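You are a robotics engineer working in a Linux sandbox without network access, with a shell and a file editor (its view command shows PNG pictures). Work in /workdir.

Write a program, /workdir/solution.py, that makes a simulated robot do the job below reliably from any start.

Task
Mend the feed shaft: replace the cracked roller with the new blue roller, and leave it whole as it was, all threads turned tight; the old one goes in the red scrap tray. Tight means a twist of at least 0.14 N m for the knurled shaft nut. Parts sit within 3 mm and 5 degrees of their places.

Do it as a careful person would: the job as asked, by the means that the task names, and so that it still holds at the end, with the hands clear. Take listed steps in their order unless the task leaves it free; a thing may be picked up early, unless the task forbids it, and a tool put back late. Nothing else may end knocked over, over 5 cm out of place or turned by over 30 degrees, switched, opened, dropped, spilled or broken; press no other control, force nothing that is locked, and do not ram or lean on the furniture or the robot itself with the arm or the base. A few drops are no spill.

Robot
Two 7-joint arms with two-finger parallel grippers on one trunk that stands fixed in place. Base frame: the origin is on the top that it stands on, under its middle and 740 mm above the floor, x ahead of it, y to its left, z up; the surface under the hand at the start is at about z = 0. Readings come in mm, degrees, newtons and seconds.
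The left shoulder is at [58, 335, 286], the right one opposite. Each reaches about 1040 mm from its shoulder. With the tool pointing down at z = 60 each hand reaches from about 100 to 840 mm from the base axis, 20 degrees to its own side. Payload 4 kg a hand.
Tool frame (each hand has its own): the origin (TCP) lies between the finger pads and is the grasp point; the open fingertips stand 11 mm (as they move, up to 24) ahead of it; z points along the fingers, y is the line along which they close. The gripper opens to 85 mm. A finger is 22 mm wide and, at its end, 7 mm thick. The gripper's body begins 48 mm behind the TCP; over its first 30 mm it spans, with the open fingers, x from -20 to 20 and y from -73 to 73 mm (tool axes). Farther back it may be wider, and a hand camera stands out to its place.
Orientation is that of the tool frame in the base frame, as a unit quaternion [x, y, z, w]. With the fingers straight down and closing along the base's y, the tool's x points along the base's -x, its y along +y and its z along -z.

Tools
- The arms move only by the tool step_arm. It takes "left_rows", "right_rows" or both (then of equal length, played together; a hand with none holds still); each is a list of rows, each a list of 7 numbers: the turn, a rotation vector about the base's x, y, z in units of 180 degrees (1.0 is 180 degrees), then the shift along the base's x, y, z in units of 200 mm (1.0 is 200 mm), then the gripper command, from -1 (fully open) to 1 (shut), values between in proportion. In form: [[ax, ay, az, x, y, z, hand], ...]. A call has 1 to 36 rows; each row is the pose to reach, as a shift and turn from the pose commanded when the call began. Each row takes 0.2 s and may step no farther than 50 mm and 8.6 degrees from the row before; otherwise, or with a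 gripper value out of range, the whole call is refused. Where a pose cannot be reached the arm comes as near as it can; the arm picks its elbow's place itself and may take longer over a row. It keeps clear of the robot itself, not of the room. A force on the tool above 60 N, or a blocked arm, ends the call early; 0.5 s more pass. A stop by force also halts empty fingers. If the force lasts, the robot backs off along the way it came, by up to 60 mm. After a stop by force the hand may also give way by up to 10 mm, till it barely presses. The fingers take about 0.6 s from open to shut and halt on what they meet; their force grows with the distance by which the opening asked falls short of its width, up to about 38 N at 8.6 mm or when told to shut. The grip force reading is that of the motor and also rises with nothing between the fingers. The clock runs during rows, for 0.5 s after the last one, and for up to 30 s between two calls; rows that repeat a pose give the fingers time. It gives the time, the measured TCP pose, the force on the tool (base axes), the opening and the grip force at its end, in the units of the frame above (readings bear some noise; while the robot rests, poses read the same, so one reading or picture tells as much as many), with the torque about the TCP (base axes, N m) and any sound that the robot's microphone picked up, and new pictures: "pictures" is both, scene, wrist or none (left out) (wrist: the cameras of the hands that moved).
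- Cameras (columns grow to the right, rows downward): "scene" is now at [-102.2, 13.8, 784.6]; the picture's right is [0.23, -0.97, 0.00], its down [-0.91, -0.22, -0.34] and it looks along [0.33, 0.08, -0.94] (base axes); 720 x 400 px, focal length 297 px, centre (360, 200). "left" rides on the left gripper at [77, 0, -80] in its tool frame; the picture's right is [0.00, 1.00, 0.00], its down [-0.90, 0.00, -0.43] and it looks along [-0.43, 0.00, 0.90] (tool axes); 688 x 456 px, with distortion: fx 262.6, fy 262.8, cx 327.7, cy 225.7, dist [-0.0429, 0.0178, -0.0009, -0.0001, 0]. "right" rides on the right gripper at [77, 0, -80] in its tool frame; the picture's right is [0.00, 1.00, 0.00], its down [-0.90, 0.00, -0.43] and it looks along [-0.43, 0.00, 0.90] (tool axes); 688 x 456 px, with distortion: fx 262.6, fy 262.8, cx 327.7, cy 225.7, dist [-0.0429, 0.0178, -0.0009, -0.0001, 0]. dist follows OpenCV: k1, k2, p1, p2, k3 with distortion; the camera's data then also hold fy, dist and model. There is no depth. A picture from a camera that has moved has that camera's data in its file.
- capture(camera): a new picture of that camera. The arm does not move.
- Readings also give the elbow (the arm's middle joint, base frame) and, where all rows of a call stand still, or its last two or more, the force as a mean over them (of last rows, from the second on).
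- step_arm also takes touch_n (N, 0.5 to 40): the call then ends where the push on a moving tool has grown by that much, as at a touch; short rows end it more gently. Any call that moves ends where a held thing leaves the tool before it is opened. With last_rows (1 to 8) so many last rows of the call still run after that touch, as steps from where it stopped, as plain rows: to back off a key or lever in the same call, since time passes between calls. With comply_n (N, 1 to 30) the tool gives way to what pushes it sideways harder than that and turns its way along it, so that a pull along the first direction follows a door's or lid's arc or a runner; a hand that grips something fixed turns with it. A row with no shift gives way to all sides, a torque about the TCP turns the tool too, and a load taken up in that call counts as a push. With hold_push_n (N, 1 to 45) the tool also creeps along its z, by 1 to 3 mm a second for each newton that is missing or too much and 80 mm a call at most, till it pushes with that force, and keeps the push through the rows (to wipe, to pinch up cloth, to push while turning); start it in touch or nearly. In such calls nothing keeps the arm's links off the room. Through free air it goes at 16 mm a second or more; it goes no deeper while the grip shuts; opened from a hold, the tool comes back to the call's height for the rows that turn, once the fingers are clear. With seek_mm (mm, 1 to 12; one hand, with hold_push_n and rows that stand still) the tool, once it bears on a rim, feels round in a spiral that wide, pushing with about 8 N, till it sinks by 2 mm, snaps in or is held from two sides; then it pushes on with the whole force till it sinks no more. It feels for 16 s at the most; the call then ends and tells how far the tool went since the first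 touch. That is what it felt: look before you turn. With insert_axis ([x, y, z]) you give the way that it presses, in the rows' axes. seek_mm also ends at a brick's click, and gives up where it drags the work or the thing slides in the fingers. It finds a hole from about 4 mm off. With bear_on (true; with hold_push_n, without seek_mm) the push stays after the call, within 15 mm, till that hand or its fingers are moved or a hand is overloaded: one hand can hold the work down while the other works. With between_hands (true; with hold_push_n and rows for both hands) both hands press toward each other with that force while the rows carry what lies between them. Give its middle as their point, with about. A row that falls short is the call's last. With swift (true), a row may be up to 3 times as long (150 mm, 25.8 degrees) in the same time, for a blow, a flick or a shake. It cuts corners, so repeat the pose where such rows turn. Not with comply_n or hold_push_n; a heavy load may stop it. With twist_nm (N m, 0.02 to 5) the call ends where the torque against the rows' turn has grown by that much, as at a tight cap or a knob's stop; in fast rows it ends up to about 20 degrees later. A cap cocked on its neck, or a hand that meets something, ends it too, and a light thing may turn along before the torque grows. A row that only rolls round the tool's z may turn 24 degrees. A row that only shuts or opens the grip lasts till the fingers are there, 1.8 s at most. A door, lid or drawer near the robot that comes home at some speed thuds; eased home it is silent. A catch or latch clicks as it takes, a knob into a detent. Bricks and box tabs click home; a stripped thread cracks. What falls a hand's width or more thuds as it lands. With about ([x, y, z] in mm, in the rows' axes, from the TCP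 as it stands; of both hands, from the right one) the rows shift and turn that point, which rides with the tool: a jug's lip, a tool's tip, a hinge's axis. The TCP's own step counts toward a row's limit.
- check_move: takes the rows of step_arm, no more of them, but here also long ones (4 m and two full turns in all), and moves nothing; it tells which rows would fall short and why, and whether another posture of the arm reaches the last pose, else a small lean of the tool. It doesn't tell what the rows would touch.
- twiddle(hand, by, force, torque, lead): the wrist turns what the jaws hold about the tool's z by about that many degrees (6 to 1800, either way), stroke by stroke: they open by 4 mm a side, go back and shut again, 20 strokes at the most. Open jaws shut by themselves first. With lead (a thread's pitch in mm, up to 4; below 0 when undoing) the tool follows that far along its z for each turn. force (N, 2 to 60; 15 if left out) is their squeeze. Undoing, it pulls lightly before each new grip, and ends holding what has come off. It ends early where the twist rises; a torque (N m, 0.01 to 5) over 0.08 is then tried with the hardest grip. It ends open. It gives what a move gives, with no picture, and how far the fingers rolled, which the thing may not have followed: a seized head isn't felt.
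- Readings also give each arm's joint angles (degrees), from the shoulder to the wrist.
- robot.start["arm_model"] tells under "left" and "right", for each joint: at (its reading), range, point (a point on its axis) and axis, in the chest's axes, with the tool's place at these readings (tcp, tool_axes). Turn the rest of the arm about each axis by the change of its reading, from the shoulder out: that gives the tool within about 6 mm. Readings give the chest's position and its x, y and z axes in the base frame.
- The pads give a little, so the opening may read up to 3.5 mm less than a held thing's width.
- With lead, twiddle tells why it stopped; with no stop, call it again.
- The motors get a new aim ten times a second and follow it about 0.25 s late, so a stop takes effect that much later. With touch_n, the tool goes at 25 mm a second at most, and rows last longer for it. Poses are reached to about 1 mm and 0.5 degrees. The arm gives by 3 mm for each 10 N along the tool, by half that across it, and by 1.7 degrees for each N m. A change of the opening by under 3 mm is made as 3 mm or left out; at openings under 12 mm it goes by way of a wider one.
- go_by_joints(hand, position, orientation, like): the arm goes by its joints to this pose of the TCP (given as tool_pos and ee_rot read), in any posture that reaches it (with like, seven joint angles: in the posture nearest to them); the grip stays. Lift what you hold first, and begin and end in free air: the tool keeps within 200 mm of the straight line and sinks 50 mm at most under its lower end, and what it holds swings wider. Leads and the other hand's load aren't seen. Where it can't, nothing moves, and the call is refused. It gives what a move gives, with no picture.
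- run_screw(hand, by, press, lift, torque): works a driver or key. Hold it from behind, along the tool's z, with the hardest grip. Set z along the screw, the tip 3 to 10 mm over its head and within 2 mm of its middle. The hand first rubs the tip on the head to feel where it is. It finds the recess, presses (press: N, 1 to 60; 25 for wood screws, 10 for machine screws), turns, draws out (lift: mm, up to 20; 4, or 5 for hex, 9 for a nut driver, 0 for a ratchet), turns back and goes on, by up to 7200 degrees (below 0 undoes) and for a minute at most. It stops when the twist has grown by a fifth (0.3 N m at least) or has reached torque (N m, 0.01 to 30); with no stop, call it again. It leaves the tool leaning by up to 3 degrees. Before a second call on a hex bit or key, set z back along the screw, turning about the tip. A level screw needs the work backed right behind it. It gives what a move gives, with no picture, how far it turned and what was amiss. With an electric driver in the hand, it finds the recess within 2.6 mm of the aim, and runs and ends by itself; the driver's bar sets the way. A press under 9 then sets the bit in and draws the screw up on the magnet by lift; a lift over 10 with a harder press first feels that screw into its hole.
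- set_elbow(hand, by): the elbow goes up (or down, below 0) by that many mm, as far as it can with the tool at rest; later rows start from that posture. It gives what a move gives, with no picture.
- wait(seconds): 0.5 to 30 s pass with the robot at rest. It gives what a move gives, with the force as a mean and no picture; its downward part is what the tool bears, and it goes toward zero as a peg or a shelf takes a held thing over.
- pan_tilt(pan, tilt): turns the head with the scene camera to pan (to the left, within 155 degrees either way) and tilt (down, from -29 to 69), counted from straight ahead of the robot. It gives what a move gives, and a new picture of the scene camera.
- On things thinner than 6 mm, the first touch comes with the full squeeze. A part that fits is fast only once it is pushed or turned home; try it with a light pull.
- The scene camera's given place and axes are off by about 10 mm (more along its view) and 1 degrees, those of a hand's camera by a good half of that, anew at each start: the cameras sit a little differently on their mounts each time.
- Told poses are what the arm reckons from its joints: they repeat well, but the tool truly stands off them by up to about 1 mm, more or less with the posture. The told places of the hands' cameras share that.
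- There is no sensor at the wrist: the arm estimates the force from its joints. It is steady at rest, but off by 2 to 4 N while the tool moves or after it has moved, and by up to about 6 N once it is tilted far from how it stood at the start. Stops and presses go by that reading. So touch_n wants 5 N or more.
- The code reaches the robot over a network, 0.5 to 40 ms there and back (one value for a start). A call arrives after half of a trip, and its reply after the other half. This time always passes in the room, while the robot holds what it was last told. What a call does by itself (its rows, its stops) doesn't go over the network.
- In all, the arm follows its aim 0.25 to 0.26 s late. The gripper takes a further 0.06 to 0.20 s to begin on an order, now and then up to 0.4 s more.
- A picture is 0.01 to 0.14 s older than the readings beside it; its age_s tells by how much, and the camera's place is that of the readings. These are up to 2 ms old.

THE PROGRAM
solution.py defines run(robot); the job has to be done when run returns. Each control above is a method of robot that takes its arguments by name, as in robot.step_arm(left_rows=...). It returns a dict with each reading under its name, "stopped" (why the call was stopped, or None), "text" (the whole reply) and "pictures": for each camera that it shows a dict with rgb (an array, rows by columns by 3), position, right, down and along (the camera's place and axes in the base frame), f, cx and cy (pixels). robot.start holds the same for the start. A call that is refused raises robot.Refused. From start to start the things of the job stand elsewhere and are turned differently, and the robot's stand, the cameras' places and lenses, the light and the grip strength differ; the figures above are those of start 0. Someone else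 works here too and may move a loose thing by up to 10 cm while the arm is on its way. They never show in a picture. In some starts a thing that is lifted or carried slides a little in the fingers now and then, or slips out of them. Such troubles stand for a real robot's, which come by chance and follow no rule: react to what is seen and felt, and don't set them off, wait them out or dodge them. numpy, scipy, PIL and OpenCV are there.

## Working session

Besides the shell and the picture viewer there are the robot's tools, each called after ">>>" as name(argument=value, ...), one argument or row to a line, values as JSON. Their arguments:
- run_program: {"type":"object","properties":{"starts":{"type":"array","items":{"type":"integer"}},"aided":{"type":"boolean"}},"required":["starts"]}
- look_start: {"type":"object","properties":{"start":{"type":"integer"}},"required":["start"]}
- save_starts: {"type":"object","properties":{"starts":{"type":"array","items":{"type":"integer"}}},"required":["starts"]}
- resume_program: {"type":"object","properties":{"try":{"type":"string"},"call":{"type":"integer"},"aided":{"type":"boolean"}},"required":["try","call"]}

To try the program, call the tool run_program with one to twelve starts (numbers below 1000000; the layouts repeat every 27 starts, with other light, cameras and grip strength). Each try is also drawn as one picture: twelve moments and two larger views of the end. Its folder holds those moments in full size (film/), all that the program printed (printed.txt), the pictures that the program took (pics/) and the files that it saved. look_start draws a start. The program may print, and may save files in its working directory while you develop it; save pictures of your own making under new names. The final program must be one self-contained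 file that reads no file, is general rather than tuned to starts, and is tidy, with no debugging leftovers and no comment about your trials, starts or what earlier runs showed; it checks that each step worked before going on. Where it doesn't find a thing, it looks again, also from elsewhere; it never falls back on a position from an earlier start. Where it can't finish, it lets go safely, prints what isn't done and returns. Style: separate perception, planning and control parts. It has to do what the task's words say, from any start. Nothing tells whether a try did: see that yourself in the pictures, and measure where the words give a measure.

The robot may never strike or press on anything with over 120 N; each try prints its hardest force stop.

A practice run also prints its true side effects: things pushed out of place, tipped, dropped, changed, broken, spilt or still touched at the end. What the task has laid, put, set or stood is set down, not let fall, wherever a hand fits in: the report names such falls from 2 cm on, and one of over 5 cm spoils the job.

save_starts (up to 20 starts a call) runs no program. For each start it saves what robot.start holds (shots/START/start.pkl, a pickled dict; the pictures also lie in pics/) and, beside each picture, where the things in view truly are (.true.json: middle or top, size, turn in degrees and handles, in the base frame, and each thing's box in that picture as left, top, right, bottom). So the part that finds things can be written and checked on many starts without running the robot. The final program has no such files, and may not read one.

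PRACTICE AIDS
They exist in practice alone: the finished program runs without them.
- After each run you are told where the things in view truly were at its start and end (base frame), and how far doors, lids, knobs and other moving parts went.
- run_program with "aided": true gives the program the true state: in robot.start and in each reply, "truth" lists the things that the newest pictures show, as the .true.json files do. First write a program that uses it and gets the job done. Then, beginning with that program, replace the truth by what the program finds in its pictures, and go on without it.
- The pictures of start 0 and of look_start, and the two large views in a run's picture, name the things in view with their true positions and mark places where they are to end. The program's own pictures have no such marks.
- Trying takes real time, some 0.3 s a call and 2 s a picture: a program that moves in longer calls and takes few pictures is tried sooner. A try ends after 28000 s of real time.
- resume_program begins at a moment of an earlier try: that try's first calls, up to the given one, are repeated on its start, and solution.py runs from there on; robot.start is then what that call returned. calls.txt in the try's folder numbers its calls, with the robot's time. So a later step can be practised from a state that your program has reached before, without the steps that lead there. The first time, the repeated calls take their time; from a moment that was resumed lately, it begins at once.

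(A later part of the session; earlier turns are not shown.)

```bash
cd /workdir && ls && wc -l src/*.py && cat dev/build.sh && cat dev/tail.py && cat src/a_model.py
```

```text
dev
pics
runs
shots
solution.py
src
start0
summ.py
  342 src/a_model.py
  481 src/b_perception.py
  265 src/c_planning.py
  168 src/d_control.py
  495 src/e_job.py
 1751 total
#!/bin/sh
cd /workdir; cat src/[a-e]_*.py "$@" > solution.py; python3 -c "import ast;ast.parse(open('solution.py').read())"; python3 -m pyflakes solution.py 2>/dev/null; wc -l solution.py


# ---- development only ----
import json, traceback, time
np.set_printoptions(suppress=True, linewidth=200, precision=1)
class Log:
    def __init__(s,robot): s.r=robot; s.start=robot.start; s.Refused=robot.Refused; s.n=0; s.t=0; s.f=open('log.jsonl','w'); s.truth={}
    def __getattr__(s,name):
        fn=getattr(s.r,name)
        def call(**kw):
            s.n+=1; r=fn(**kw); s.t=r.get('t',s.t); s.last=r
            s.f.write(json.dumps(dict(n=s.n,call=name,kw=kw,reply={k:v for k,v in r.items() if k!='pictures'},pics=list(r.get('pictures',{})),stack=[f.name for f in traceback.extract_stack()[-8:-1]]),default=lambda o:np.asarray(o).tolist())+'\n'); s.f.flush()
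            if r.get('heard'): print('   heard',s.n,r['heard'])
            if name=='check_move' and 'would fall short' in r['text']: print('   check',s.n,r['text'][:400].replace('\n',' / '))
            return r
        return call
def _trace(cls,name,fmt):
    fn=getattr(cls,name)
    def wrapped(self,*a,**k):
        r=fn(self,*a,**k); print(f'[{self.robot.n} {self.robot.t:.0f}s] {name}',fmt(self,r,*a)); return r
    setattr(cls,name,wrapped)
_w=lambda s:f'shaft {s.world.shaft} tray {s.world.tray} leaf {s.world.leaflet} table {s.world.table} spare {s.world.rests.get(SPARE)} hand {s.arm.hand}'
_trace(Job,'survey',lambda s,r:_w(s)); _trace(Job,'measure_shaft',lambda s,r:_w(s))
_trace(Job,'calibrate',lambda s,r,*a:f'{s.arm.mount.round(2).tolist()} {r[1]} views {len(r[0])}')
_trace(Job,'begin',lambda s,r,way,*a:f'{way.hand} {way.hold.part.name} {way.poses[-1]} stroke {way.stroke} q {s.arm._reading("joint angles").round()}')
_trace(Job,'grasp',lambda s,r,way:f'w {s.arm.width} out {s.arm.hold.out:.1f} below {s.arm.hold.below:.1f} ({way.hold.below:.1f}) ref {s.gripped_at}')
_trace(Job,'meet_shaft',lambda s,r,*a:f'{s.underside():.1f}')
_trace(Job,'search',lambda s,r,p:f'{p.name} {s.world.rests[p]}')
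_trace(Job,'relocate',lambda s,r,v,p:f'{p.name} {s.world.rests.get(p)}')
_trace(Arm,'seek',lambda s,r,w:f'{w} {r} -> {s.hold.base(s.measured)}')
_trace(Job,'tighten',lambda s,r,w:f'{r:.2f} az {s.arm.pose[3]-w.azimuth-w.stroke:.1f}')
def _tr(cls,name,fmt):
    fn=getattr(cls,name)
    def wrapped(self,*a,**k):
        r=fn(self,*a,**k); print(f'   {name}',fmt(self,r,*a)); return r
    setattr(cls,name,wrapped)
_tr(Arm,'wobble',lambda s,r:f'{s.hold.base(s.measured)}')
def _tf(name):
    fn=globals()[name]
    def wrapped(*a,**k):
        r=fn(*a,**k); print(f'   {name}',r); return r
    globals()[name]=wrapped
_tf('fit_held'); _tf('find_on_shaft')
_trace(Job,'deliver',lambda s,r,p,g:f'DONE {p.name} {s.world.rests[p]}')
_release=Job.release
def _rel(self,rest): print(f'   release at {self.arm.hold.base(self.arm.measured)} F {self.arm._reading("wrist_force")}'); _release(self,rest)
Job.release=_rel
_run=run
def run(robot):
    t0=time.time(); robot=Log(robot)
    try: _run(robot)
    except Exception: print(traceback.format_exc())
    print('end',robot.n,robot.t,'real',round(time.time()-t0))
"""Mend the feed shaft: swap the cracked roller for the spare blue one.

The nut is unscrewed, the parts above the cracked roller are stood on the table, the cracked
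roller is set in the scrap tray, and the shaft is built up again with the spare in its place.

The file has five parts: model, perception, planning, control and the job itself.
Lengths are in mm and angles in degrees, in the base frame.

A pose of a hand is an array (x, y, z, azimuth, tilt): the place of its grip point, the
direction in which its camera stands out, and how far its wrist leans that way.
"""
from dataclasses import dataclass, replace
from functools import cached_property
from typing import Optional

import cv2
import numpy as np
from scipy.optimize import least_squares
from scipy.spatial.transform import Rotation

# ======================================================================================
# Model: the things of the job, the robot's shape and reach, and what stands where
# ======================================================================================


@dataclass(frozen=True)
class Part:
    """A ring that sits on the shaft."""
    name: str
    colour: str
    diameter: float
    height: float
    seat: float            # height of its underside when it is in its place
    finger_gap: float      # the fingertips stay this far above its underside
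    hub: float = 0.0       # radius of its white hub, if it has one

    @property
    def opening(self):
        """The jaws' opening for coming at it or letting it go."""
        return self.diameter + 14


NUT = Part("shaft nut", "steel", 28, 12, 171, 2.5)
PULLEY = Part("belt pulley", "green", 34, 12, 158, 2.5)
BUSH = Part("brass bush", "brass", 18, 14, 144, 2.5)
ROLLER = Part("upper roller", "blue", 30, 24, 120, 5, hub=9.8)
SPACER = Part("long spacer", "black", 16, 34, 86, 7)
CRACKED = Part("cracked roller", "grey", 30, 24, 62, 4, hub=9.8)
SPARE = Part("new roller", "blue", 30, 24, 62, 4, hub=9.8)
STACK = (CRACKED, SPACER, ROLLER, BUSH, PULLEY, NUT)

BORE = 4.2                                  # radius of every part's bore
SHAFT_TOP = 183.0
SHAFT_SHOULDER = 169.0                      # where the threaded end widens to the plain shaft
THREAD_START = 178.5                        # the nut's underside as it rests on the thread
PITCH = 1.25
THREAD_TURNS = 6.3
TABLE = np.array([655.0, 355.0])            # half length, half width
PLATE = np.array([50.0, 35.0, 8.0])         # the same, and the height
TRAY = np.array([65.0, 50.0, 30.0])
TRAY_FLOOR = 4.0
LEAFLET = np.array([210.0, 96.5, 265.0])    # with its stand
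LEAFLET_LEAN = 142.0                        # how far the card's top stands behind its foot

HANDS = ("left", "right")
GRIP_AHEAD = 16.0                           # from the TCP along the fingers to the grip point
UP = np.array([0.0, 0.0, 1.0])


def wrap(angle):
    return (angle + 180) % 360 - 180


def heading(angle):
    """Level unit vectors in these directions."""
    a = np.radians(angle)
    return np.stack([np.cos(a), np.sin(a), np.zeros_like(a)], -1)


def unit(v):
    return v / np.maximum(np.linalg.norm(v, axis=-1, keepdims=True), 1e-9)


def grid(*axes):
    """Every combination of the axes' values, one to a row."""
    return np.stack(np.meshgrid(*map(np.atleast_1d, axes), indexing="ij"), -1).reshape(-1, len(axes)).astype(float)


def placed(places, points):
    """Points of a thing's own frame, with the thing at each of the places (x, y, yaw)."""
    p = np.asarray(places, float)[..., None, :]
    return (p * [1, 1, 0] + points[:, :1] * heading(p[..., 2]) + points[:, 1:2] * heading(p[..., 2] + 90)
            + points[:, 2:] * UP)


def local(points, place):
    """Points in the frame of a thing at the place (x, y, yaw)."""
    return (points - [place[0], place[1], 0]) @ np.stack([heading(place[2]), heading(place[2] + 90), UP], -1)


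def tool_frames(poses):
    """The TCP and the tool's axes (as columns) at each pose."""
    poses = np.asarray(poses, float)
    out, tilt = heading(poses[..., 3]), np.radians(poses[..., 4:5])
    x = out * np.cos(tilt) - UP * np.sin(tilt)
    z = -out * np.sin(tilt) - UP * np.cos(tilt)
    return poses[..., :3] - GRIP_AHEAD * z, np.stack([x, np.cross(z, x), z], -1)


def pose_of(tcp, axes):
    """The inverse of tool_frames."""
    angles = np.arctan2([axes[0, 1], -axes[2, 0]], [-axes[1, 1], -axes[2, 2]])
    return np.r_[tcp + GRIP_AHEAD * axes[:, 2], np.degrees(angles)]


def fingertip_reach(opening):
    """How far the fingertips stand ahead of the grip point."""
    return np.interp(opening, [0, 28, 34, 42, 60, 85], [24.3, 24, 23.4, 22.4, 19.5, 11]) - GRIP_AHEAD


def hand_balls(opening):
    """Balls (x, y, z, radius in the tool frame) that cover the camera and the wrist, and the fingers."""
    tip, half, knuckle = fingertip_reach(opening) + GRIP_AHEAD, opening / 2, 28 + 0.3 * opening
    balls = [(84, 0, -88, 22), (55, 0, -108, 14), (52, 22, -152, 26), (52, -22, -152, 26), (0, 0, -70, 21),
             (0, 0, -118, 40), (0, 0, -165, 46), (0, 0, -215, 46), (0, 0, -262, 46), (0, 0, -310, 56)]
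    finger = [(7, half + 3.5, tip - 4, 4.5), (-7, half + 3.5, tip - 4, 4.5), (0, half + 6, tip - 18, 11),
              (0, half + 11, tip - 36, 14), (0, (half + knuckle) / 2 + 8, tip - 58, 19),
              (0, knuckle, -68, 20), (0, 22, -80, 21)]
    return np.array(balls, float), np.array([(x, side * y, z, r) for side in (1, -1) for x, y, z, r in finger])


@dataclass
class Hold:
    """How a part sits in the jaws.

    It is upright when the tool has this tilt. The middle of its underside then lies `out`
    from the grip point toward the camera's side, and `below` under it. A hold that is not
    `sure` will do to set the part down, but not to meet the shaft.
    """
    part: Part
    tilt: float
    out: float
    below: float
    sure: bool = True

    @classmethod
    def usual(cls, part, tilt):
        t = np.radians(tilt)
        return cls(part, tilt, 0.0, part.finger_gap + fingertip_reach(part.diameter) * np.cos(t) + 11 * abs(np.sin(t)))

    @classmethod
    def righting(cls, part, tilt):
        """A hold for a part that lies on its side; a quarter turn of the wrist to this tilt stands it up."""
        t = np.radians(abs(tilt) - 90)
        over_axis = 2.5 + fingertip_reach(part.diameter) * np.cos(t) + 11 * abs(np.sin(t)) - part.diameter / 2
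        return cls(part, tilt, -np.sign(tilt) * max(over_axis, 0), cls.usual(part, tilt).below)

    def pose_lying(self, rest, azimuth):
        """The hand's pose that has this hold on a part that lies along the azimuth."""
        pose = np.array([0, 0, 0, azimuth, self.tilt - 90 * np.sign(self.tilt)])
        return pose + np.r_[rest.centre(self.part) - tool_frames(pose)[1] @ self.in_tool()[0], 0, 0]

    def in_tool(self):
        """The part's centre, from the grip point, and its axis, both in the tool's axes."""
        axes = tool_frames([0, 0, 0, 0, self.tilt])[1]
        return np.array([self.out, 0, self.part.height / 2 - self.below]) @ axes, UP @ axes

    def pose(self, xy, z, azimuth):
        """The hand's pose that has the part upright over xy with its underside at z."""
        x, y, _ = np.r_[xy[:2], 0] - self.out * heading(azimuth)
        return np.array([x, y, z + self.below, azimuth, self.tilt])

    def base(self, pose):
        """The middle of the part's underside, with the hand at a pose of the hold's tilt."""
        return pose[:3] + self.out * heading(pose[3]) - self.below * UP


@dataclass
class Rest:
    """Where a part is: how high its underside, and the direction of its axis if it lies on its side."""
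    xy: np.ndarray
    floor: float = 0.0
    lying: Optional[float] = None
    on_shaft: bool = False

    def centre(self, part):
        return np.r_[self.xy, self.floor + (part.height if self.lying is None else part.diameter) / 2]

    def axis(self):
        return UP if self.lying is None else heading(self.lying)


class Linkage:
    """An arm's reach, reckoned with its elbow straight up."""

    def __init__(self, start, hand):
        model, chest = start["arm_model"][hand], np.array(start["chest axes"])
        points = start["chest position"] + np.array(list(model["point"]) + [model["tcp"]]) @ chest
        self.shoulder = np.r_[points[0, :2], points[1, 2]]
        self.upper, self.fore, self.tool = (np.linalg.norm(points[j] - points[j + 2]) for j in (1, 3, 5))
        self.limits = np.abs(model["range"]).max(1)
        self.roll_sign = np.sign(np.subtract(model["point"][6], model["tcp"]) @ model["axis"][6])

    def solve(self, poses):
        """The joint angles, the elbow, the wrist, and the room in degrees to the nearest joint limit."""
        tcp, axes = tool_frames(poses)
        wrist = tcp - self.tool * axes[..., 2]
        x, y, z = np.moveaxis(wrist - self.shoulder, -1, 0)
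        radius, swing = np.hypot(x, y), np.degrees(np.arctan2(y, x))
        cosine = (radius ** 2 + z ** 2 - self.upper ** 2 - self.fore ** 2) / (2 * self.upper * self.fore)
        bend = np.arccos(np.clip(cosine, -1, 1))
        lean = np.arctan2(radius, z) - np.arctan2(self.fore * np.sin(bend), self.upper + self.fore * np.cos(bend))
        forearm = tool_frames(np.stack([x, y, z, swing, np.degrees(lean + bend)], -1))[1] * [1, -1, -1]
        m = np.swapaxes(forearm, -1, -2) @ axes
        angles = np.degrees(np.stack([np.radians(swing), lean, 0 * lean, bend, np.arctan2(m[..., 1, 2], m[..., 0, 2]),
                                      np.arccos(np.clip(m[..., 2, 2], -1, 1)),
                                      np.arctan2(m[..., 2, 1], m[..., 2, 0])], -1))
        elbow = self.shoulder + self.upper * (heading(swing) * np.sin(lean)[..., None] + UP * np.cos(lean)[..., None])
        room = np.minimum.reduce([(self.limits - np.abs(angles)).min(-1), angles[..., 3] - 20, (radius - 100) / 4])
        return angles, elbow, wrist, room

    def unwound(self, poses, last_joint=0.0):
        """The same poses, their azimuths counted so that the last joint never has to pass its end."""
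        poses = np.array(poses, float)
        middle = self.solve(poses)[0][..., 0] + self.roll_sign * last_joint
        poses[..., 3] = middle + wrap(poses[..., 3] - middle)
        return poses


def to_post(points, xy, radius, top):
    """Signed distance to an upright cylinder; the next two do the same for a box and a rod."""
    out = np.hypot(points[..., 0] - xy[0], points[..., 1] - xy[1]) - radius
    above = points[..., 2] - top
    return np.hypot(np.maximum(out, 0), np.maximum(above, 0)) + np.minimum(np.maximum(out, above), 0)


def to_box(points, place, size, bottom=-50.0):
    p = local(points, place)
    x, y = np.abs(p[..., 0]) - size[0], np.abs(p[..., 1]) - size[1]
    z = np.maximum(p[..., 2] - size[2], bottom - p[..., 2])
    outside = np.sqrt(np.maximum(x, 0) ** 2 + np.maximum(y, 0) ** 2 + np.maximum(z, 0) ** 2)
    return outside + np.minimum(np.maximum(np.maximum(x, y), z), 0)


def to_rod(points, a, b, radius):
    a, along = np.asarray(a, float), np.subtract(b, a)
    share = np.clip((points - a) @ along / (along @ along), 0, 1)
    return np.linalg.norm(points - a - share[..., None] * along, axis=-1) - radius


class World:
    """What stands where, as far as it is known. Places are (x, y, yaw)."""

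    def __init__(self, linkages):
        self.linkages = linkages
        self.table = self.shaft = self.tray = self.leaflet = None
        self.rests = {}         # part: Rest, unless it is held or lost
        self.last_seen = {}     # part: xy, where to begin looking for it
        self.arms = {}          # hand: (elbow, TCP, tool axes)

    def on_shaft(self, height):
        return Rest(self.shaft[:2], height, on_shaft=True)

    def is_next_on_shaft(self, part):
        """Whether the shaft is built up just to this part's seat."""
        tops = [known.seat + known.height for known, rest in self.rests.items() if rest.on_shaft]
        return abs(max(tops, default=SPARE.seat) - part.seat) < 2

    def shift(self, by):
        """Move all that is known by this much in x and y."""
        for place in (self.table, self.shaft, self.tray, self.leaflet):
            place[:2] += by
        for rest in self.rests.values():
            rest.xy = self.shaft[:2] if rest.on_shaft else rest.xy + by
        self.last_seen = {part: xy + by for part, xy in self.last_seen.items()}

    def distance(self, points, skip=()):
        """Signed distance to the nearest thing, leaving out the parts, hands or names in `skip`."""
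        found = [self._to_mast(points), self._to_leaflet(points) - 8, self._to_wall(points)]
        if "tray" not in skip:
            inside = to_box(points, self.tray, [TRAY[0] - 3, TRAY[1] - 3, 500], TRAY_FLOOR - 20)
            found.append(np.maximum(to_box(points, self.tray, TRAY), -inside))
        if "plate" not in skip:
            found.append(to_box(points, self.shaft, PLATE))
        if "shaft" not in skip:
            found += [to_post(points, self.shaft, 27, 46), to_post(points, self.shaft, 8, SHAFT_TOP)]
        for part, rest in self.rests.items():
            if part not in skip and not (rest.on_shaft and "shaft" in skip):
                radius = part.diameter / 2 if rest.lying is None else np.hypot(part.diameter, part.height) / 2
                found.append(to_post(points, rest.xy, radius, 2 * rest.centre(part)[2] - rest.floor))
        for hand, linkage in self.linkages.items():
            found += [to_post(points, linkage.shoulder, 48, 290),
                      to_rod(points, linkage.shoulder - 36 * UP, linkage.shoulder, 64)]
            if hand not in skip:
                elbow, tcp, axes = self.arms[hand]
                wrist = tcp - linkage.tool * axes[:, 2]
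                found += [to_rod(points, linkage.shoulder, elbow, 55), to_rod(points, elbow, wrist, 50),
                          to_rod(points, wrist, tcp - 100 * axes[:, 2], 60),
                          np.linalg.norm(points - tcp - axes @ [15, 0, -60], axis=-1) - 100]
        return np.minimum.reduce(found)

    def inside_table(self, points):
        """How far within the table's edge the points lie."""
        return (TABLE - np.abs(local(points, self.table)[..., :2])).min(-1)

    def floor(self, points):
        """The height of what a part would stand on at these points."""
        low = points * [1, 1, 0]
        return np.select([to_box(low, self.tray, TRAY) < 0, to_box(low, self.shaft, PLATE) < 0],
                         [TRAY_FLOOR, PLATE[2]], 0.0)

    def table_points(self, step, edge):
        """A grid over the table's top that keeps `edge` from its rim."""
        x, y = (np.arange(edge - half, half - edge, step) for half in TABLE)
        return placed(self.table, grid(x, y, 0))

    def open_table(self, camera, hand):
        """The nearest points of bare table that this hand's camera should have in its picture."""
        points = self.table_points(18, 30)
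        points = points[camera.frames(points) & (self.distance(points, HANDS) > 20)]
        points = points[np.argsort(np.linalg.norm(points - camera.position, axis=-1))[:300]]
        return points[self.in_sight(camera.position, points, (hand,))]

    def in_sight(self, eye, points, skip=()):
        """Whether no known thing stands between the eye and each of the points."""
        rays = eye + np.linspace(0.1, 0.98, 40)[:, None, None] * (points - eye)
        return self.distance(rays, skip).min(0) > 0

    @staticmethod
    def _to_mast(points):
        return np.minimum.reduce([to_post(points, (0, 0), 48, 85), to_box(points, (-20, 0, 0), (102, 32, 114), 86),
                                  to_rod(points, (0, 0, 110), (-115, 0, 650), 22)])

    def _to_leaflet(self, points):
        normal = unit(np.array([0, -LEAFLET[2], LEAFLET_LEAN]))
        face = (local(points, self.leaflet) + [0, LEAFLET[1], 0]) @ normal
        return np.maximum(face, to_box(points, self.leaflet, LEAFLET))

    def _to_wall(self, points):
        """Walls may stand at the table's ends and at its edge behind the leaflet."""
        p = local(points, self.table)
        return np.minimum(TABLE[0] - np.abs(p[..., 0]), TABLE[1] - p[..., 1]) - 10
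```

```bash
cd /workdir && cat src/b_perception.py
```

```text
# ======================================================================================
# Perception: shapes of known size are fitted to the colours and edges of the pictures
# ======================================================================================

POOR_FIT, GOOD_FIT = 0.3, 0.45     # the least colour score for a thing that is expected there, and one that isn't
GROUNDS = {0.0: "table", TRAY_FLOOR: "red", PLATE[2]: "plate"}     # the colour of the floor at each height
SIGHT = 440.0                      # up to this distance a hand's camera makes out the smallest part


def ramp(x, zero, one):
    return np.clip((x - zero) / (one - zero), 0, 1)


def in_batches(function, rows):
    return np.concatenate([function(rows[i:i + 4000]) for i in range(0, len(rows), 4000)])


def maximise(score, start, spans, steps, rounds=3):
    """The best values and their score: a grid round the start, then finer grids round the best."""
    best, spans, steps = np.array(start, float), np.array(spans, float), np.array(steps, float)
    for _ in range(rounds):
        counts = np.round(spans / steps)
        trials = best + grid(*(np.arange(-n, n + 1) for n in counts)) * steps
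        scores = in_batches(score, trials)
        best, spans, steps = trials[scores.argmax()], np.minimum(spans, steps), steps / 3
    return best, scores.max()


class Camera:
    """A camera's place and lens."""

    def __init__(self, lens, position, axes):
        self.lens, self.position, self.axes = lens, position, axes

    @classmethod
    def of(cls, picture):
        axes = np.stack([picture["right"], picture["down"], picture["along"]], -1).astype(float)
        lens = {key: picture[key] for key in ("f", "fy", "cx", "cy", "dist") if key in picture}
        lens["size"] = np.array(picture["rgb"].shape[1::-1])
        return cls(lens, np.array(picture["position"], float), axes)

    def remounted(self, error):
        """The camera as it truly sits, given its mount's shift and turn in its own axes."""
        turn = Rotation.from_rotvec(error[3:], degrees=True).as_matrix()
        return Camera(self.lens, self.position + self.axes @ error[:3], self.axes @ turn)

    def project(self, points):
        p = (points - self.position) @ self.axes
        x, y = np.clip(np.moveaxis(p[..., :2] / np.maximum(p[..., 2:], 1e-3), -1, 0), -3, 3)
        k1, k2, p1, p2, _ = self.lens.get("dist", np.zeros(5))
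        r = x * x + y * y
        gain = 1 + k1 * r + k2 * r * r
        u = x * gain + 2 * p1 * x * y + p2 * (r + 2 * x * x)
        v = y * gain + 2 * p2 * x * y + p1 * (r + 2 * y * y)
        return np.stack([self.lens["f"] * u + self.lens["cx"],
                         self.lens.get("fy", self.lens["f"]) * v + self.lens["cy"]], -1)

    def frames(self, points, margin=2):
        """Whether the points lie within the picture."""
        pixels = self.project(points)
        return ((pixels > margin) & (pixels < self.lens["size"] - 1 - margin)).all(-1)


class View:
    """A picture. Colours are judged against the table's own, which takes out the light's tint."""

    def __init__(self, picture, camera, table_points, fingers=()):
        self.camera = camera
        self.rgb = cv2.GaussianBlur(picture["rgb"][..., :3].astype(np.float32), (0, 0), 0.8) + 4
        self.free = np.ones(self.rgb.shape[:2], np.float32)
        for *centre, radius in fingers:
            depth = (centre - camera.position) @ camera.axes[:, 2]
            if depth > 2 * radius:
                u, v = camera.project(np.array(centre))
                cv2.circle(self.free, (int(u), int(v)), int(radius * camera.lens["f"] / depth), 0, -1)
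        shown = table_points[self.sample(self.free, table_points) > 0.99]
        colours = self.sample(self.rgb, shown) if len(shown) > 20 else self.rgb[self.free > 0]
        self.table_colour = np.median(colours, 0)
        self._maps = {}

    def sample(self, image, points):
        """The image's values at these points of the room; 0 outside the picture."""
        return self.sample_pixels(image, self.camera.project(points))

    @staticmethod
    def sample_pixels(image, pixels):
        flat = pixels.reshape(-1, 2).astype(np.float32)
        padded = np.resize(flat, (len(flat) // 1024 + 1, 1024, 2)) if len(flat) else np.zeros((1, 1, 2), np.float32)
        values = cv2.remap(image, padded, None, cv2.INTER_LINEAR).reshape(-1, *image.shape[2:])
        return values[:len(flat)].reshape(pixels.shape[:-1] + image.shape[2:])

    @cached_property
    def tones(self):
        """Redness, blueness and lightness beside the table's, as logarithms."""
        r, g, b = np.moveaxis(np.log(self.rgb / self.table_colour), -1, 0)
        return cv2.GaussianBlur(r - g, (0, 0), 0.8), cv2.GaussianBlur(b - g, (0, 0), 0.8), g

    @cached_property
    def slopes(self):
        image = self.rgb / self.table_colour
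        return cv2.Sobel(image, -1, 1, 0, scale=1 / 8), cv2.Sobel(image, -1, 0, 1, scale=1 / 8)

    def colour(self, name):
        """How much each pixel looks like this colour, from 0 to 1."""
        if name not in self._maps:
            red, blue, light = self.tones
            tests = {
                "table": [(red, -0.06, -0.03), (red, 0.2, 0.12), (blue, 0.12, 0.06), (blue, -0.25, -0.15),
                          (light, -1.6, -1.2)],
                "card": [(red, 0, -0.04), (red, -0.25, -0.18), (blue, 0.1, 0.15), (light, -0.6, -0.3)],
                "plate": [(red, -0.08, -0.14), (red, -0.5, -0.4), (blue, 0.15, 0.25), (light, 0.3, 0.1)],
                "red": [(red, 0.35, 0.55), (blue, -0.25, -0.1)],
                "blue": [(red, -0.28, -0.42), (blue, 0.25, 0.4)],
                "green": [(red, -0.22, -0.36), (blue, 0.25, 0.12)],
                "brass": [(red, -0.15, -0.05), (red, 0.55, 0.4), (blue, -0.14, -0.26)],
                "steel": [(red, 0, -0.05), (red, -0.32, -0.24), (blue, 0.1, 0.2), (light, -1.1, -0.7)],
                "grey": [(red, 0.45, 0.3), (red, -0.25, -0.15), (blue, 0.04, 0.1), (light, -1.5, -1.1)],
                "dark": [(light, -0.5, -0.9)],
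                "black": [(red, -0.35, -0.25), (red, 0.3, 0.2), (blue, -0.35, -0.2), (light, -0.8, -1.2)],
            }[name]
            self._maps[name] = np.prod([ramp(*test) for test in tests], 0).astype(np.float32)
        return self._maps[name]

    def shows(self, name, points):
        return self.sample(self.colour(name), points)

    def blur_at(self, points):
        """How many mm an edge is blurred by, as far off as these points."""
        return max(2.0, 2 * np.linalg.norm(self.camera.position - points.mean(0)) / self.camera.lens["f"])

    def edge(self, points, tangents):
        """How strong an edge runs through each point in the given direction."""
        pixels = self.camera.project(points)
        along = unit(self.camera.project(points + 0.3 * tangents) - pixels)
        across = sum(sign * self.sample_pixels(slope, pixels) * along[..., k:k + 1]
                     for sign, slope, k in zip((1, -1), self.slopes, (1, 0)))
        return np.sqrt(np.linalg.norm(across, axis=-1))


def circle(radius, z, start=0, end=360, count=20):
    """Points on an arc round the z axis."""
    return radius * heading(np.linspace(start, end, count, endpoint=end - start < 360)) + z * UP


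def outline(size, out, z, count=9):
    """Points along the sides of a level rectangle, moved outward by `out`."""
    x, y = (np.linspace(8 - half, half - 8, count) for half in size[:2])
    return np.vstack([grid(x, [-size[1] - out, size[1] + out], z), grid([-size[0] - out, size[0] + out], y, z)])


def score_table(view, places, margin):
    inner, outer = (placed(places, outline(TABLE + out, 0, 0, 24)) for out in (-margin, margin))
    filling = placed(places, grid(np.linspace(-0.9, 0.9, 9) * TABLE[0], np.linspace(-0.85, 0.85, 5) * TABLE[1], 0))
    rim = (view.shows("table", inner) - view.shows("table", outer)) * view.sample(view.free, outer)
    return rim.mean(-1) + (view.shows("table", filling) - 0.5 * view.sample(view.free, filling)).mean(-1)


def score_shaft(view, xy):
    """How well a green pulley, over a blue roller, on the grey plate, shows at each xy."""
    toward = view.camera.position[:2] - xy
    places = np.c_[xy, np.degrees(np.arctan2(toward[:, 1], toward[:, 0]))]
    pulley = np.vstack([circle(16.5, z, -70, 70, 7) for z in (161, 167)])
    roller = np.vstack([circle(15, z, -60, 60, 5) for z in (123, 130)])
    green, blue, plate = (view.shows(name, placed(places, points)).mean(-1) for name, points in
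                          (("green", pulley), ("blue", roller), ("plate", circle(31, PLATE[2], -100, 100, 9))))
    return np.sqrt(green) * (blue + plate) / 2


def score_plate(view, places):
    inner, outer = (placed(places, outline(PLATE, out, PLATE[2] / 2)) for out in (-5, 5))
    return (view.shows("plate", inner) * (1 - view.shows("plate", outer))).mean(-1)


def score_tray(view, places):
    """How well the red stops at the tray's rim, as far as that is in the picture."""
    inner, outer, foot = (placed(places, outline(TRAY, *at)) for at in ((-4, TRAY[2]), (4, TRAY[2]), (4, 0)))
    free = view.sample(view.free, inner) * view.sample(view.free, outer)
    step = view.shows("red", inner) - np.minimum(view.shows("red", outer), view.shows("red", foot))
    return (step * free).sum(-1) / np.maximum(free.sum(-1), 0.5 * free.shape[-1])


def score_leaflet(view, places, margin):
    """How well the card's face shows at each place, with the table beside its foot and its sides."""
    length = np.hypot(LEAFLET_LEAN, LEAFLET[2])

    def on_card(across_and_up):
        across, share = across_and_up[:, 0], across_and_up[:, 1] / length
        return placed(places, np.stack([across, share * LEAFLET_LEAN - LEAFLET[1], share * LEAFLET[2]], -1))

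    def rim(out):
        across, up = np.linspace(-190, 190, 14), np.linspace(15, length - 15, 9)
        return on_card(np.vstack([grid(across, -out), grid([-LEAFLET[0] - out, LEAFLET[0] + out], up),
                                  grid(across[::2], length + out)]))

    inner, outer = rim(-margin), rim(margin)
    beside = view.shows("table", outer) + 0.5 * view.sample(view.free, outer) * (1 - view.shows("card", outer))
    return (view.shows("card", inner) * beside - view.shows("table", inner)).mean(-1)


def best_place(score, spots, yaws, spans, steps):
    """The best of the spots at any of the yaws, refined, and its score."""
    trials = np.array([(*spot[:2], yaw) for spot in spots for yaw in yaws]).reshape(-1, 3)
    if len(trials) == 0:
        return None, 0.0
    return maximise(score, trials[in_batches(score, trials).argmax()], spans, steps)


def find_tray(view, world):
    spots = world.table_points(10, 30)
    spots = spots[view.shows("red", spots + 20 * UP) > 0.3]
    return best_place(lambda p: score_tray(view, p), spots, range(0, 180, 10), (9, 9, 9), (3, 3, 3))


def survey(views, world):
    """Fill in the table from all the wide views, and the things on it from the first. Tells whether they were found."""
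    view, table = views[0], (250, 0, 0)
    for margin, spans, steps in ((40, (300, 420, 90), (50, 60, 6)), (12, (40, 40, 4), (10, 10, 1))):
        table = maximise(lambda p: sum(score_table(v, p, margin) for v in views), table, spans, steps, 2)[0]
    world.table = table
    shaft, shaft_fit = best_place(lambda p: score_shaft(view, p[:, :2]), world.table_points(6, 30), [0],
                                  (6, 6, 0), (2, 2, 1))
    tray, tray_fit = find_tray(view, world)
    spots = world.table_points(16, 50)
    leaflet, leaflet_fit = best_place(lambda p: score_leaflet(view, p, 16),
                                      spots[view.shows("card", spots + LEAFLET[2] / 2 * UP) > 0.3],
                                      range(-180, 180, 6), (12, 12, 6), (6, 6, 2))
    if shaft_fit < 0.25 or min(tray_fit, leaflet_fit) < 0.4:
        return False
    world.shaft = maximise(lambda p: score_plate(view, p), shaft, (6, 6, 90), (3, 3, 6))[0]
    world.tray = tray
    world.leaflet = maximise(lambda p: score_leaflet(view, p, 6), leaflet, (16, 16, 4), (4, 4, 1))[0]
    world.table[2] += 180 * (abs(wrap(leaflet[2] - world.table[2])) > 90)
    world.rests = {part: world.on_shaft(part.seat) for part in STACK}
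    return True


def glimpse_spare(view, world):
    """The xy of a lone bluish speck of a roller's size in a wide view; None if there is none."""
    spots = world.table_points(5, 30) + SPARE.height / 2 * UP
    speck = view.sample(ramp(view.tones[1], 0.1, 0.3), spots[:, None] + circle(9, 0, count=8)).mean(-1)
    scores = speck * view.shows("table", spots[:, None] + circle(30, 0)).mean(-1)
    order = np.flatnonzero(scores > 0.6)
    order = order[world.in_sight(view.camera.position, spots[order] + 10 * UP, HANDS)]
    return spots[order[scores[order].argmax()], :2] if len(order) else None


def refine_survey(views, world):
    """Correct the plate's turn and the places of the tray and the spare from the views of a hand's camera."""
    world.shaft[2] = maximise(lambda p: sum(score_plate(v, p) for v in views), world.shaft, (0, 0, 12), (1, 1, 3))[0][2]
    fits = [maximise(lambda p: score_tray(view, p), world.tray, (18, 18, 6), (3, 3, 2), 2) for view in views]
    tray, fit = max(fits, key=lambda found: found[1])
    if fit > 0.7:
        world.tray = tray
    found = [(rest, view.camera.position) for view in views for rest in [find_part(view, world, SPARE)] if rest]
    if found:
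        world.rests[SPARE] = min(found, key=lambda pair: np.linalg.norm(pair[0].centre(SPARE) - pair[1]))[0]


def part_points(view, centres, axes, points):
    """A part's own points at each centre: x faces the camera, and z leaves the end that the camera sees."""
    toward = view.camera.position - centres
    up = axes * np.where((toward * axes).sum(-1, keepdims=True) < 0, -1, 1)
    front = unit(toward - up * (toward * up).sum(-1, keepdims=True))
    return centres[:, None] + points @ np.stack([front, np.cross(up, front), up], -2)


def score_colours(view, part, centres, axes=UP):
    """How well the part's colour fills its shape at each centre, and stops at its outline and its bore."""
    radius, half = part.diameter / 2, part.height / 2
    margin = view.blur_at(centres)

    def sample(points, shade=False):
        points = part_points(view, centres, axes, points)
        free, shown = view.sample(view.free, points), view.shows(part.colour, points)
        return free * (np.maximum(shown, view.shows("dark", points)) if shade else shown), free

    def share(points, shade=False):
        shown, free = sample(points, shade)
        return shown.sum(-1) / np.maximum(free.sum(-1), 0.6 * len(points))

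    face = circle((max(part.hub, BORE) + radius) / 2, half, count=12)
    side = np.vstack([circle(radius, z * half, -55, 55, 5) for z in (-0.6, 0, 0.6)])
    body = 0.7 * np.maximum(share(face), share(side)) + 0.3 * share(np.vstack([face, side]), shade=True)
    ends = np.minimum(*(sample(circle(radius + margin, z * (half + margin / 2), count=16))[0] for z in (1, -1)))
    flanks = sample(grid(0, [-radius - margin, radius + margin], np.array([-0.6, 0, 0.6]) * half))[0]
    bore = 0 if part.colour == "black" else share(circle(BORE / 3, half, count=4))
    return body - np.c_[ends, flanks].mean(-1) - 0.4 * bore


def score_edges(view, part, centres, axes=UP):
    """How strong the edges of the part's bore, hub, rim, foot and flanks are at each centre."""
    radius, half = part.diameter / 2 - 0.5, part.height / 2

    def strength(points, tangents):
        at, ahead = (part_points(view, centres, axes, p) for p in (points, points + tangents))
        return (view.edge(at, ahead - at) * view.sample(view.free, at)).mean(-1)

    def ring(r, z, *arc):
        points = circle(r, z, *arc)
        return strength(points, np.cross(UP, points) / r)

    found = [ring(BORE, half), ring(radius, half), ring(radius, -half, -70, 70, 9) / 2,
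             strength(grid(0, [-radius, radius], np.linspace(-0.7, 0.7, 4) * half), UP) / 2]
    return sum(found) + (ring(part.hub, half) if part.hub else 0)


def fit_part(view, part, centre, directions, span, axis=UP):
    """The part's centre within `span` of a guess along the directions, and how well its colours fit there."""
    directions = np.array(directions, float)

    def score(colour_weight):
        def at(offsets):
            centres = centre + offsets @ directions
            return colour_weight * score_colours(view, part, centres, axis) + score_edges(view, part, centres, axis)
        return at

    ones = np.ones(len(directions))
    offset = maximise(score(2.0), 0 * ones, span * ones, 1.2 * ones, 1)[0]
    found = centre + maximise(score(0.3), offset, 2 * ones, 0.5 * ones, 3)[0] @ directions
    return found, score_colours(view, part, found[None], axis)[0]


def score_outline(view, part, centres, axes, ground):
    """Along how much of its outline the part stands out from a ground of this colour, at each centre."""
    def on_ground(out):
        radius, half = part.diameter / 2 + out, part.height / 2 + out
        points = np.vstack([circle(radius, half, 100, 260, 9), circle(radius, -half, -80, 80, 9),
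                            grid(0, [-radius, radius], np.array([-0.7, 0, 0.7]) * half)])
        return view.shows(ground, part_points(view, centres, axes, points))

    margin = view.blur_at(centres)
    return (on_ground(margin) * (1 - on_ground(-margin))).mean(-1)


def likely_spots(view, world, part, near):
    """Open spots in the picture, within a move's length of `near` if given, that have some of the part's colour."""
    spots = world.table_points(4, 5)
    if near is not None:
        spots = spots[np.linalg.norm(spots[:, :2] - near, axis=-1) < 140]
    spots = spots[view.camera.frames(spots, 8) & (np.linalg.norm(spots - view.camera.position, axis=-1) < 1.2 * SIGHT)]
    spots = spots + world.floor(spots)[:, None] * UP
    glimpse = view.shows(part.colour, spots[:, None] + circle(part.diameter / 3, part.height * 0.8, count=6))
    spots = spots[(glimpse.sum(-1) > 1) & (world.distance(spots + 12 * UP, (part, "plate", *HANDS)) > 3)]
    return spots[world.in_sight(view.camera.position, spots + 10 * UP, (part, *HANDS))]


def find_part(view, world, part, near=None):
    """Where the part stands or lies, near a place or anywhere in the picture; None if it does not show."""
    spots, guesses = likely_spots(view, world, part, near), []
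    for floor in np.unique(spots[:, 2]):
        for lying in [None, *range(0, 180, 15)]:
            rest = Rest(np.zeros(2), floor, lying)
            centres = spots[spots[:, 2] == floor] * [1, 1, 0] + rest.centre(part)
            scores = in_batches(lambda c: score_colours(view, part, c, rest.axis())
                                + score_outline(view, part, c, rest.axis(), GROUNDS[floor]), centres)
            guesses.append((scores.max() + 0.3 * (lying is None), replace(rest, xy=centres[scores.argmax(), :2])))
    best, best_score = None, 0.0
    for _, guess in sorted(guesses, key=lambda pair: -pair[0])[:4]:
        rest, fit = refit(view, part, guess, 4)
        centre = rest.centre(part)[None]
        outline = score_outline(view, part, centre, rest.axis(), GROUNDS[rest.floor])[0]
        edges = score_edges(view, part, centre, rest.axis())[0]
        if (fit > GOOD_FIT and outline + 0.2 * edges > 0.7 and fit + outline + edges > best_score
                and not is_known_thing(view, world, part, rest)):
            best, best_score = rest, fit + outline + edges
    return best


def is_known_thing(view, world, part, rest):
    """Whether what looks like the part at this rest is, for a good share, a thing that is known to show there."""
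    eye = view.camera.position
    points = np.vstack([circle(part.diameter / 3, z * part.height / 3, count=6) for z in (-1, 1)])
    rays = part_points(view, rest.centre(part)[None], rest.axis(), points)[0] - eye
    on_floor = eye + rays * (rest.floor - eye[2]) / rays[:, 2:]
    ground = {TRAY_FLOOR: "tray", PLATE[2]: "plate"}.get(rest.floor)
    return world.in_sight(eye, on_floor, (part, ground, *HANDS)).mean() < 0.7


def refit(view, part, rest, span):
    """The part's rest as this picture shows it, within `span` of the given one, and how well it fits."""
    centre, fit = fit_part(view, part, rest.centre(part), np.eye(3)[:2], span, rest.axis())
    lying = rest.lying
    if lying is not None:
        def score(trials):
            centres, axes = np.c_[trials[:, :2], np.full(len(trials), centre[2])], heading(trials[:, 2])
            return score_colours(view, part, centres, axes) + score_edges(view, part, centres, axes)

        *xy, lying = maximise(score, (*centre[:2], lying), (1.5, 1.5, 9), (0.75, 0.75, 3), 2)[0]
        centre = np.array(xy)
    return Rest(centre[:2], rest.floor, lying, rest.on_shaft), fit


def is_bare(view, points):
    """Whether the picture shows nothing but the table at these points, leaving out hidden ones."""
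    free = view.sample(view.free, points)
    return ((1 - view.shows("table", points)) * free).sum() <= 0.06 * len(points)


def fit_mount(views, part, rest):
    """How a hand's camera sits off its told place, from several views of a part; and the part's xy.

    Each view is fitted by itself. The error of the mount is what brings them to agree.
    """
    told = [view.camera for view in views]
    centre, values = rest.centre(part), np.zeros(9)
    for span in (16, 4):
        sightings = []
        for view, camera in zip(views, told):
            view.camera = camera.remounted(values[:6])
            found, fit = fit_part(view, part, centre + values[6:], np.eye(3)[:2], span, rest.axis())
            if fit > POOR_FIT:
                sightings.append((camera, view.camera.project(found)))
        if len(sightings) < 3:
            return None

        def misfit(v):
            pixels = [camera.remounted(v[:6]).project(centre + v[6:]) - seen for camera, seen in sightings]
            return np.r_[np.ravel(pixels) / 0.5, v[:3] / 5, v[3:6] / 0.6, v[8] / 0.7]

        solution = least_squares(misfit, values, loss="soft_l1", f_scale=2)
        values = solution.x
    for view, camera in zip(views, told):
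        view.camera = camera.remounted(values[:6])
    if np.median(np.abs(solution.fun[:2 * len(sightings)])) > 3:
        return None
    return values[:6], centre[:2] + values[6:8]


def find_shaft_top(view, near):
    """The xy of the nut over the pulley, within 50 mm of a guess; None if they do not show."""
    def colours(xy):
        return [score_colours(view, part, np.c_[xy, np.full(len(xy), part.seat + part.height / 2)]) for part in (NUT, PULLEY)]

    def score(xy):
        return sum(colours(xy)) + score_edges(view, NUT, np.c_[xy, np.full(len(xy), NUT.seat + NUT.height / 2)])

    xy = maximise(score, near, (50, 50), (1.5, 1.5), 2)[0]
    return xy if np.min(colours(xy[None])) > 0.2 else None


def find_on_shaft(view, world, part):
    """The height of the part's underside, if it shows in its seat or caught near the shaft's end; else None."""
    def score(height):
        centre, fit = fit_part(view, part, np.r_[world.shaft[:2], height + part.height / 2], np.eye(3)[:2], 1)
        return (fit + score_edges(view, part, centre[None])[0]) * (fit > 0.2)

    best, height = max((score(z), z) for z in (part.seat, THREAD_START if part is NUT else SHAFT_SHOULDER))
    return height if best > 1.35 else None


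def fit_held(view, hold, pose):
    """How far from where it should be the held part shows, across the camera's line of sight."""
    centre = hold.base(pose) + hold.part.height / 2 * UP
    across = unit(np.cross(heading(pose[3] + 90), centre - view.camera.position))

    def score(offsets):
        centres = centre + offsets * across
        return score_edges(view, hold.part, centres) + score_colours(view, hold.part, centres) / 2

    return maximise(score, [0], [10], [0.4], 2)[0][0]


def in_view(view, world, points, skip=()):
    """Whether the points are in the picture, near enough, and hidden by no finger or known thing."""
    return (view.camera.frames(points, 15) & (view.sample(view.free, points) > 0.99)
            & (np.linalg.norm(points - view.camera.position, axis=-1) < SIGHT)
            & world.in_sight(view.camera.position, points, (*HANDS, *skip)))


def has_gone(view, world, part):
    """Whether the view shows bare table where a part should be."""
    points = world.rests[part].centre(part) + circle(part.diameter / 4, part.height / 4, count=12)
    return in_view(view, world, points, (part, "tray")).all() and view.shows("table", points).mean() > 0.85


def tray_has_moved(view, world):
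    """Whether the view shows bare table where some of the tray should be."""
    points = placed(world.tray, outline(TRAY, -9, TRAY[2] - 4))
    return (view.shows("table", points) * in_view(view, world, points, ("tray",))).mean() > 0.15
```

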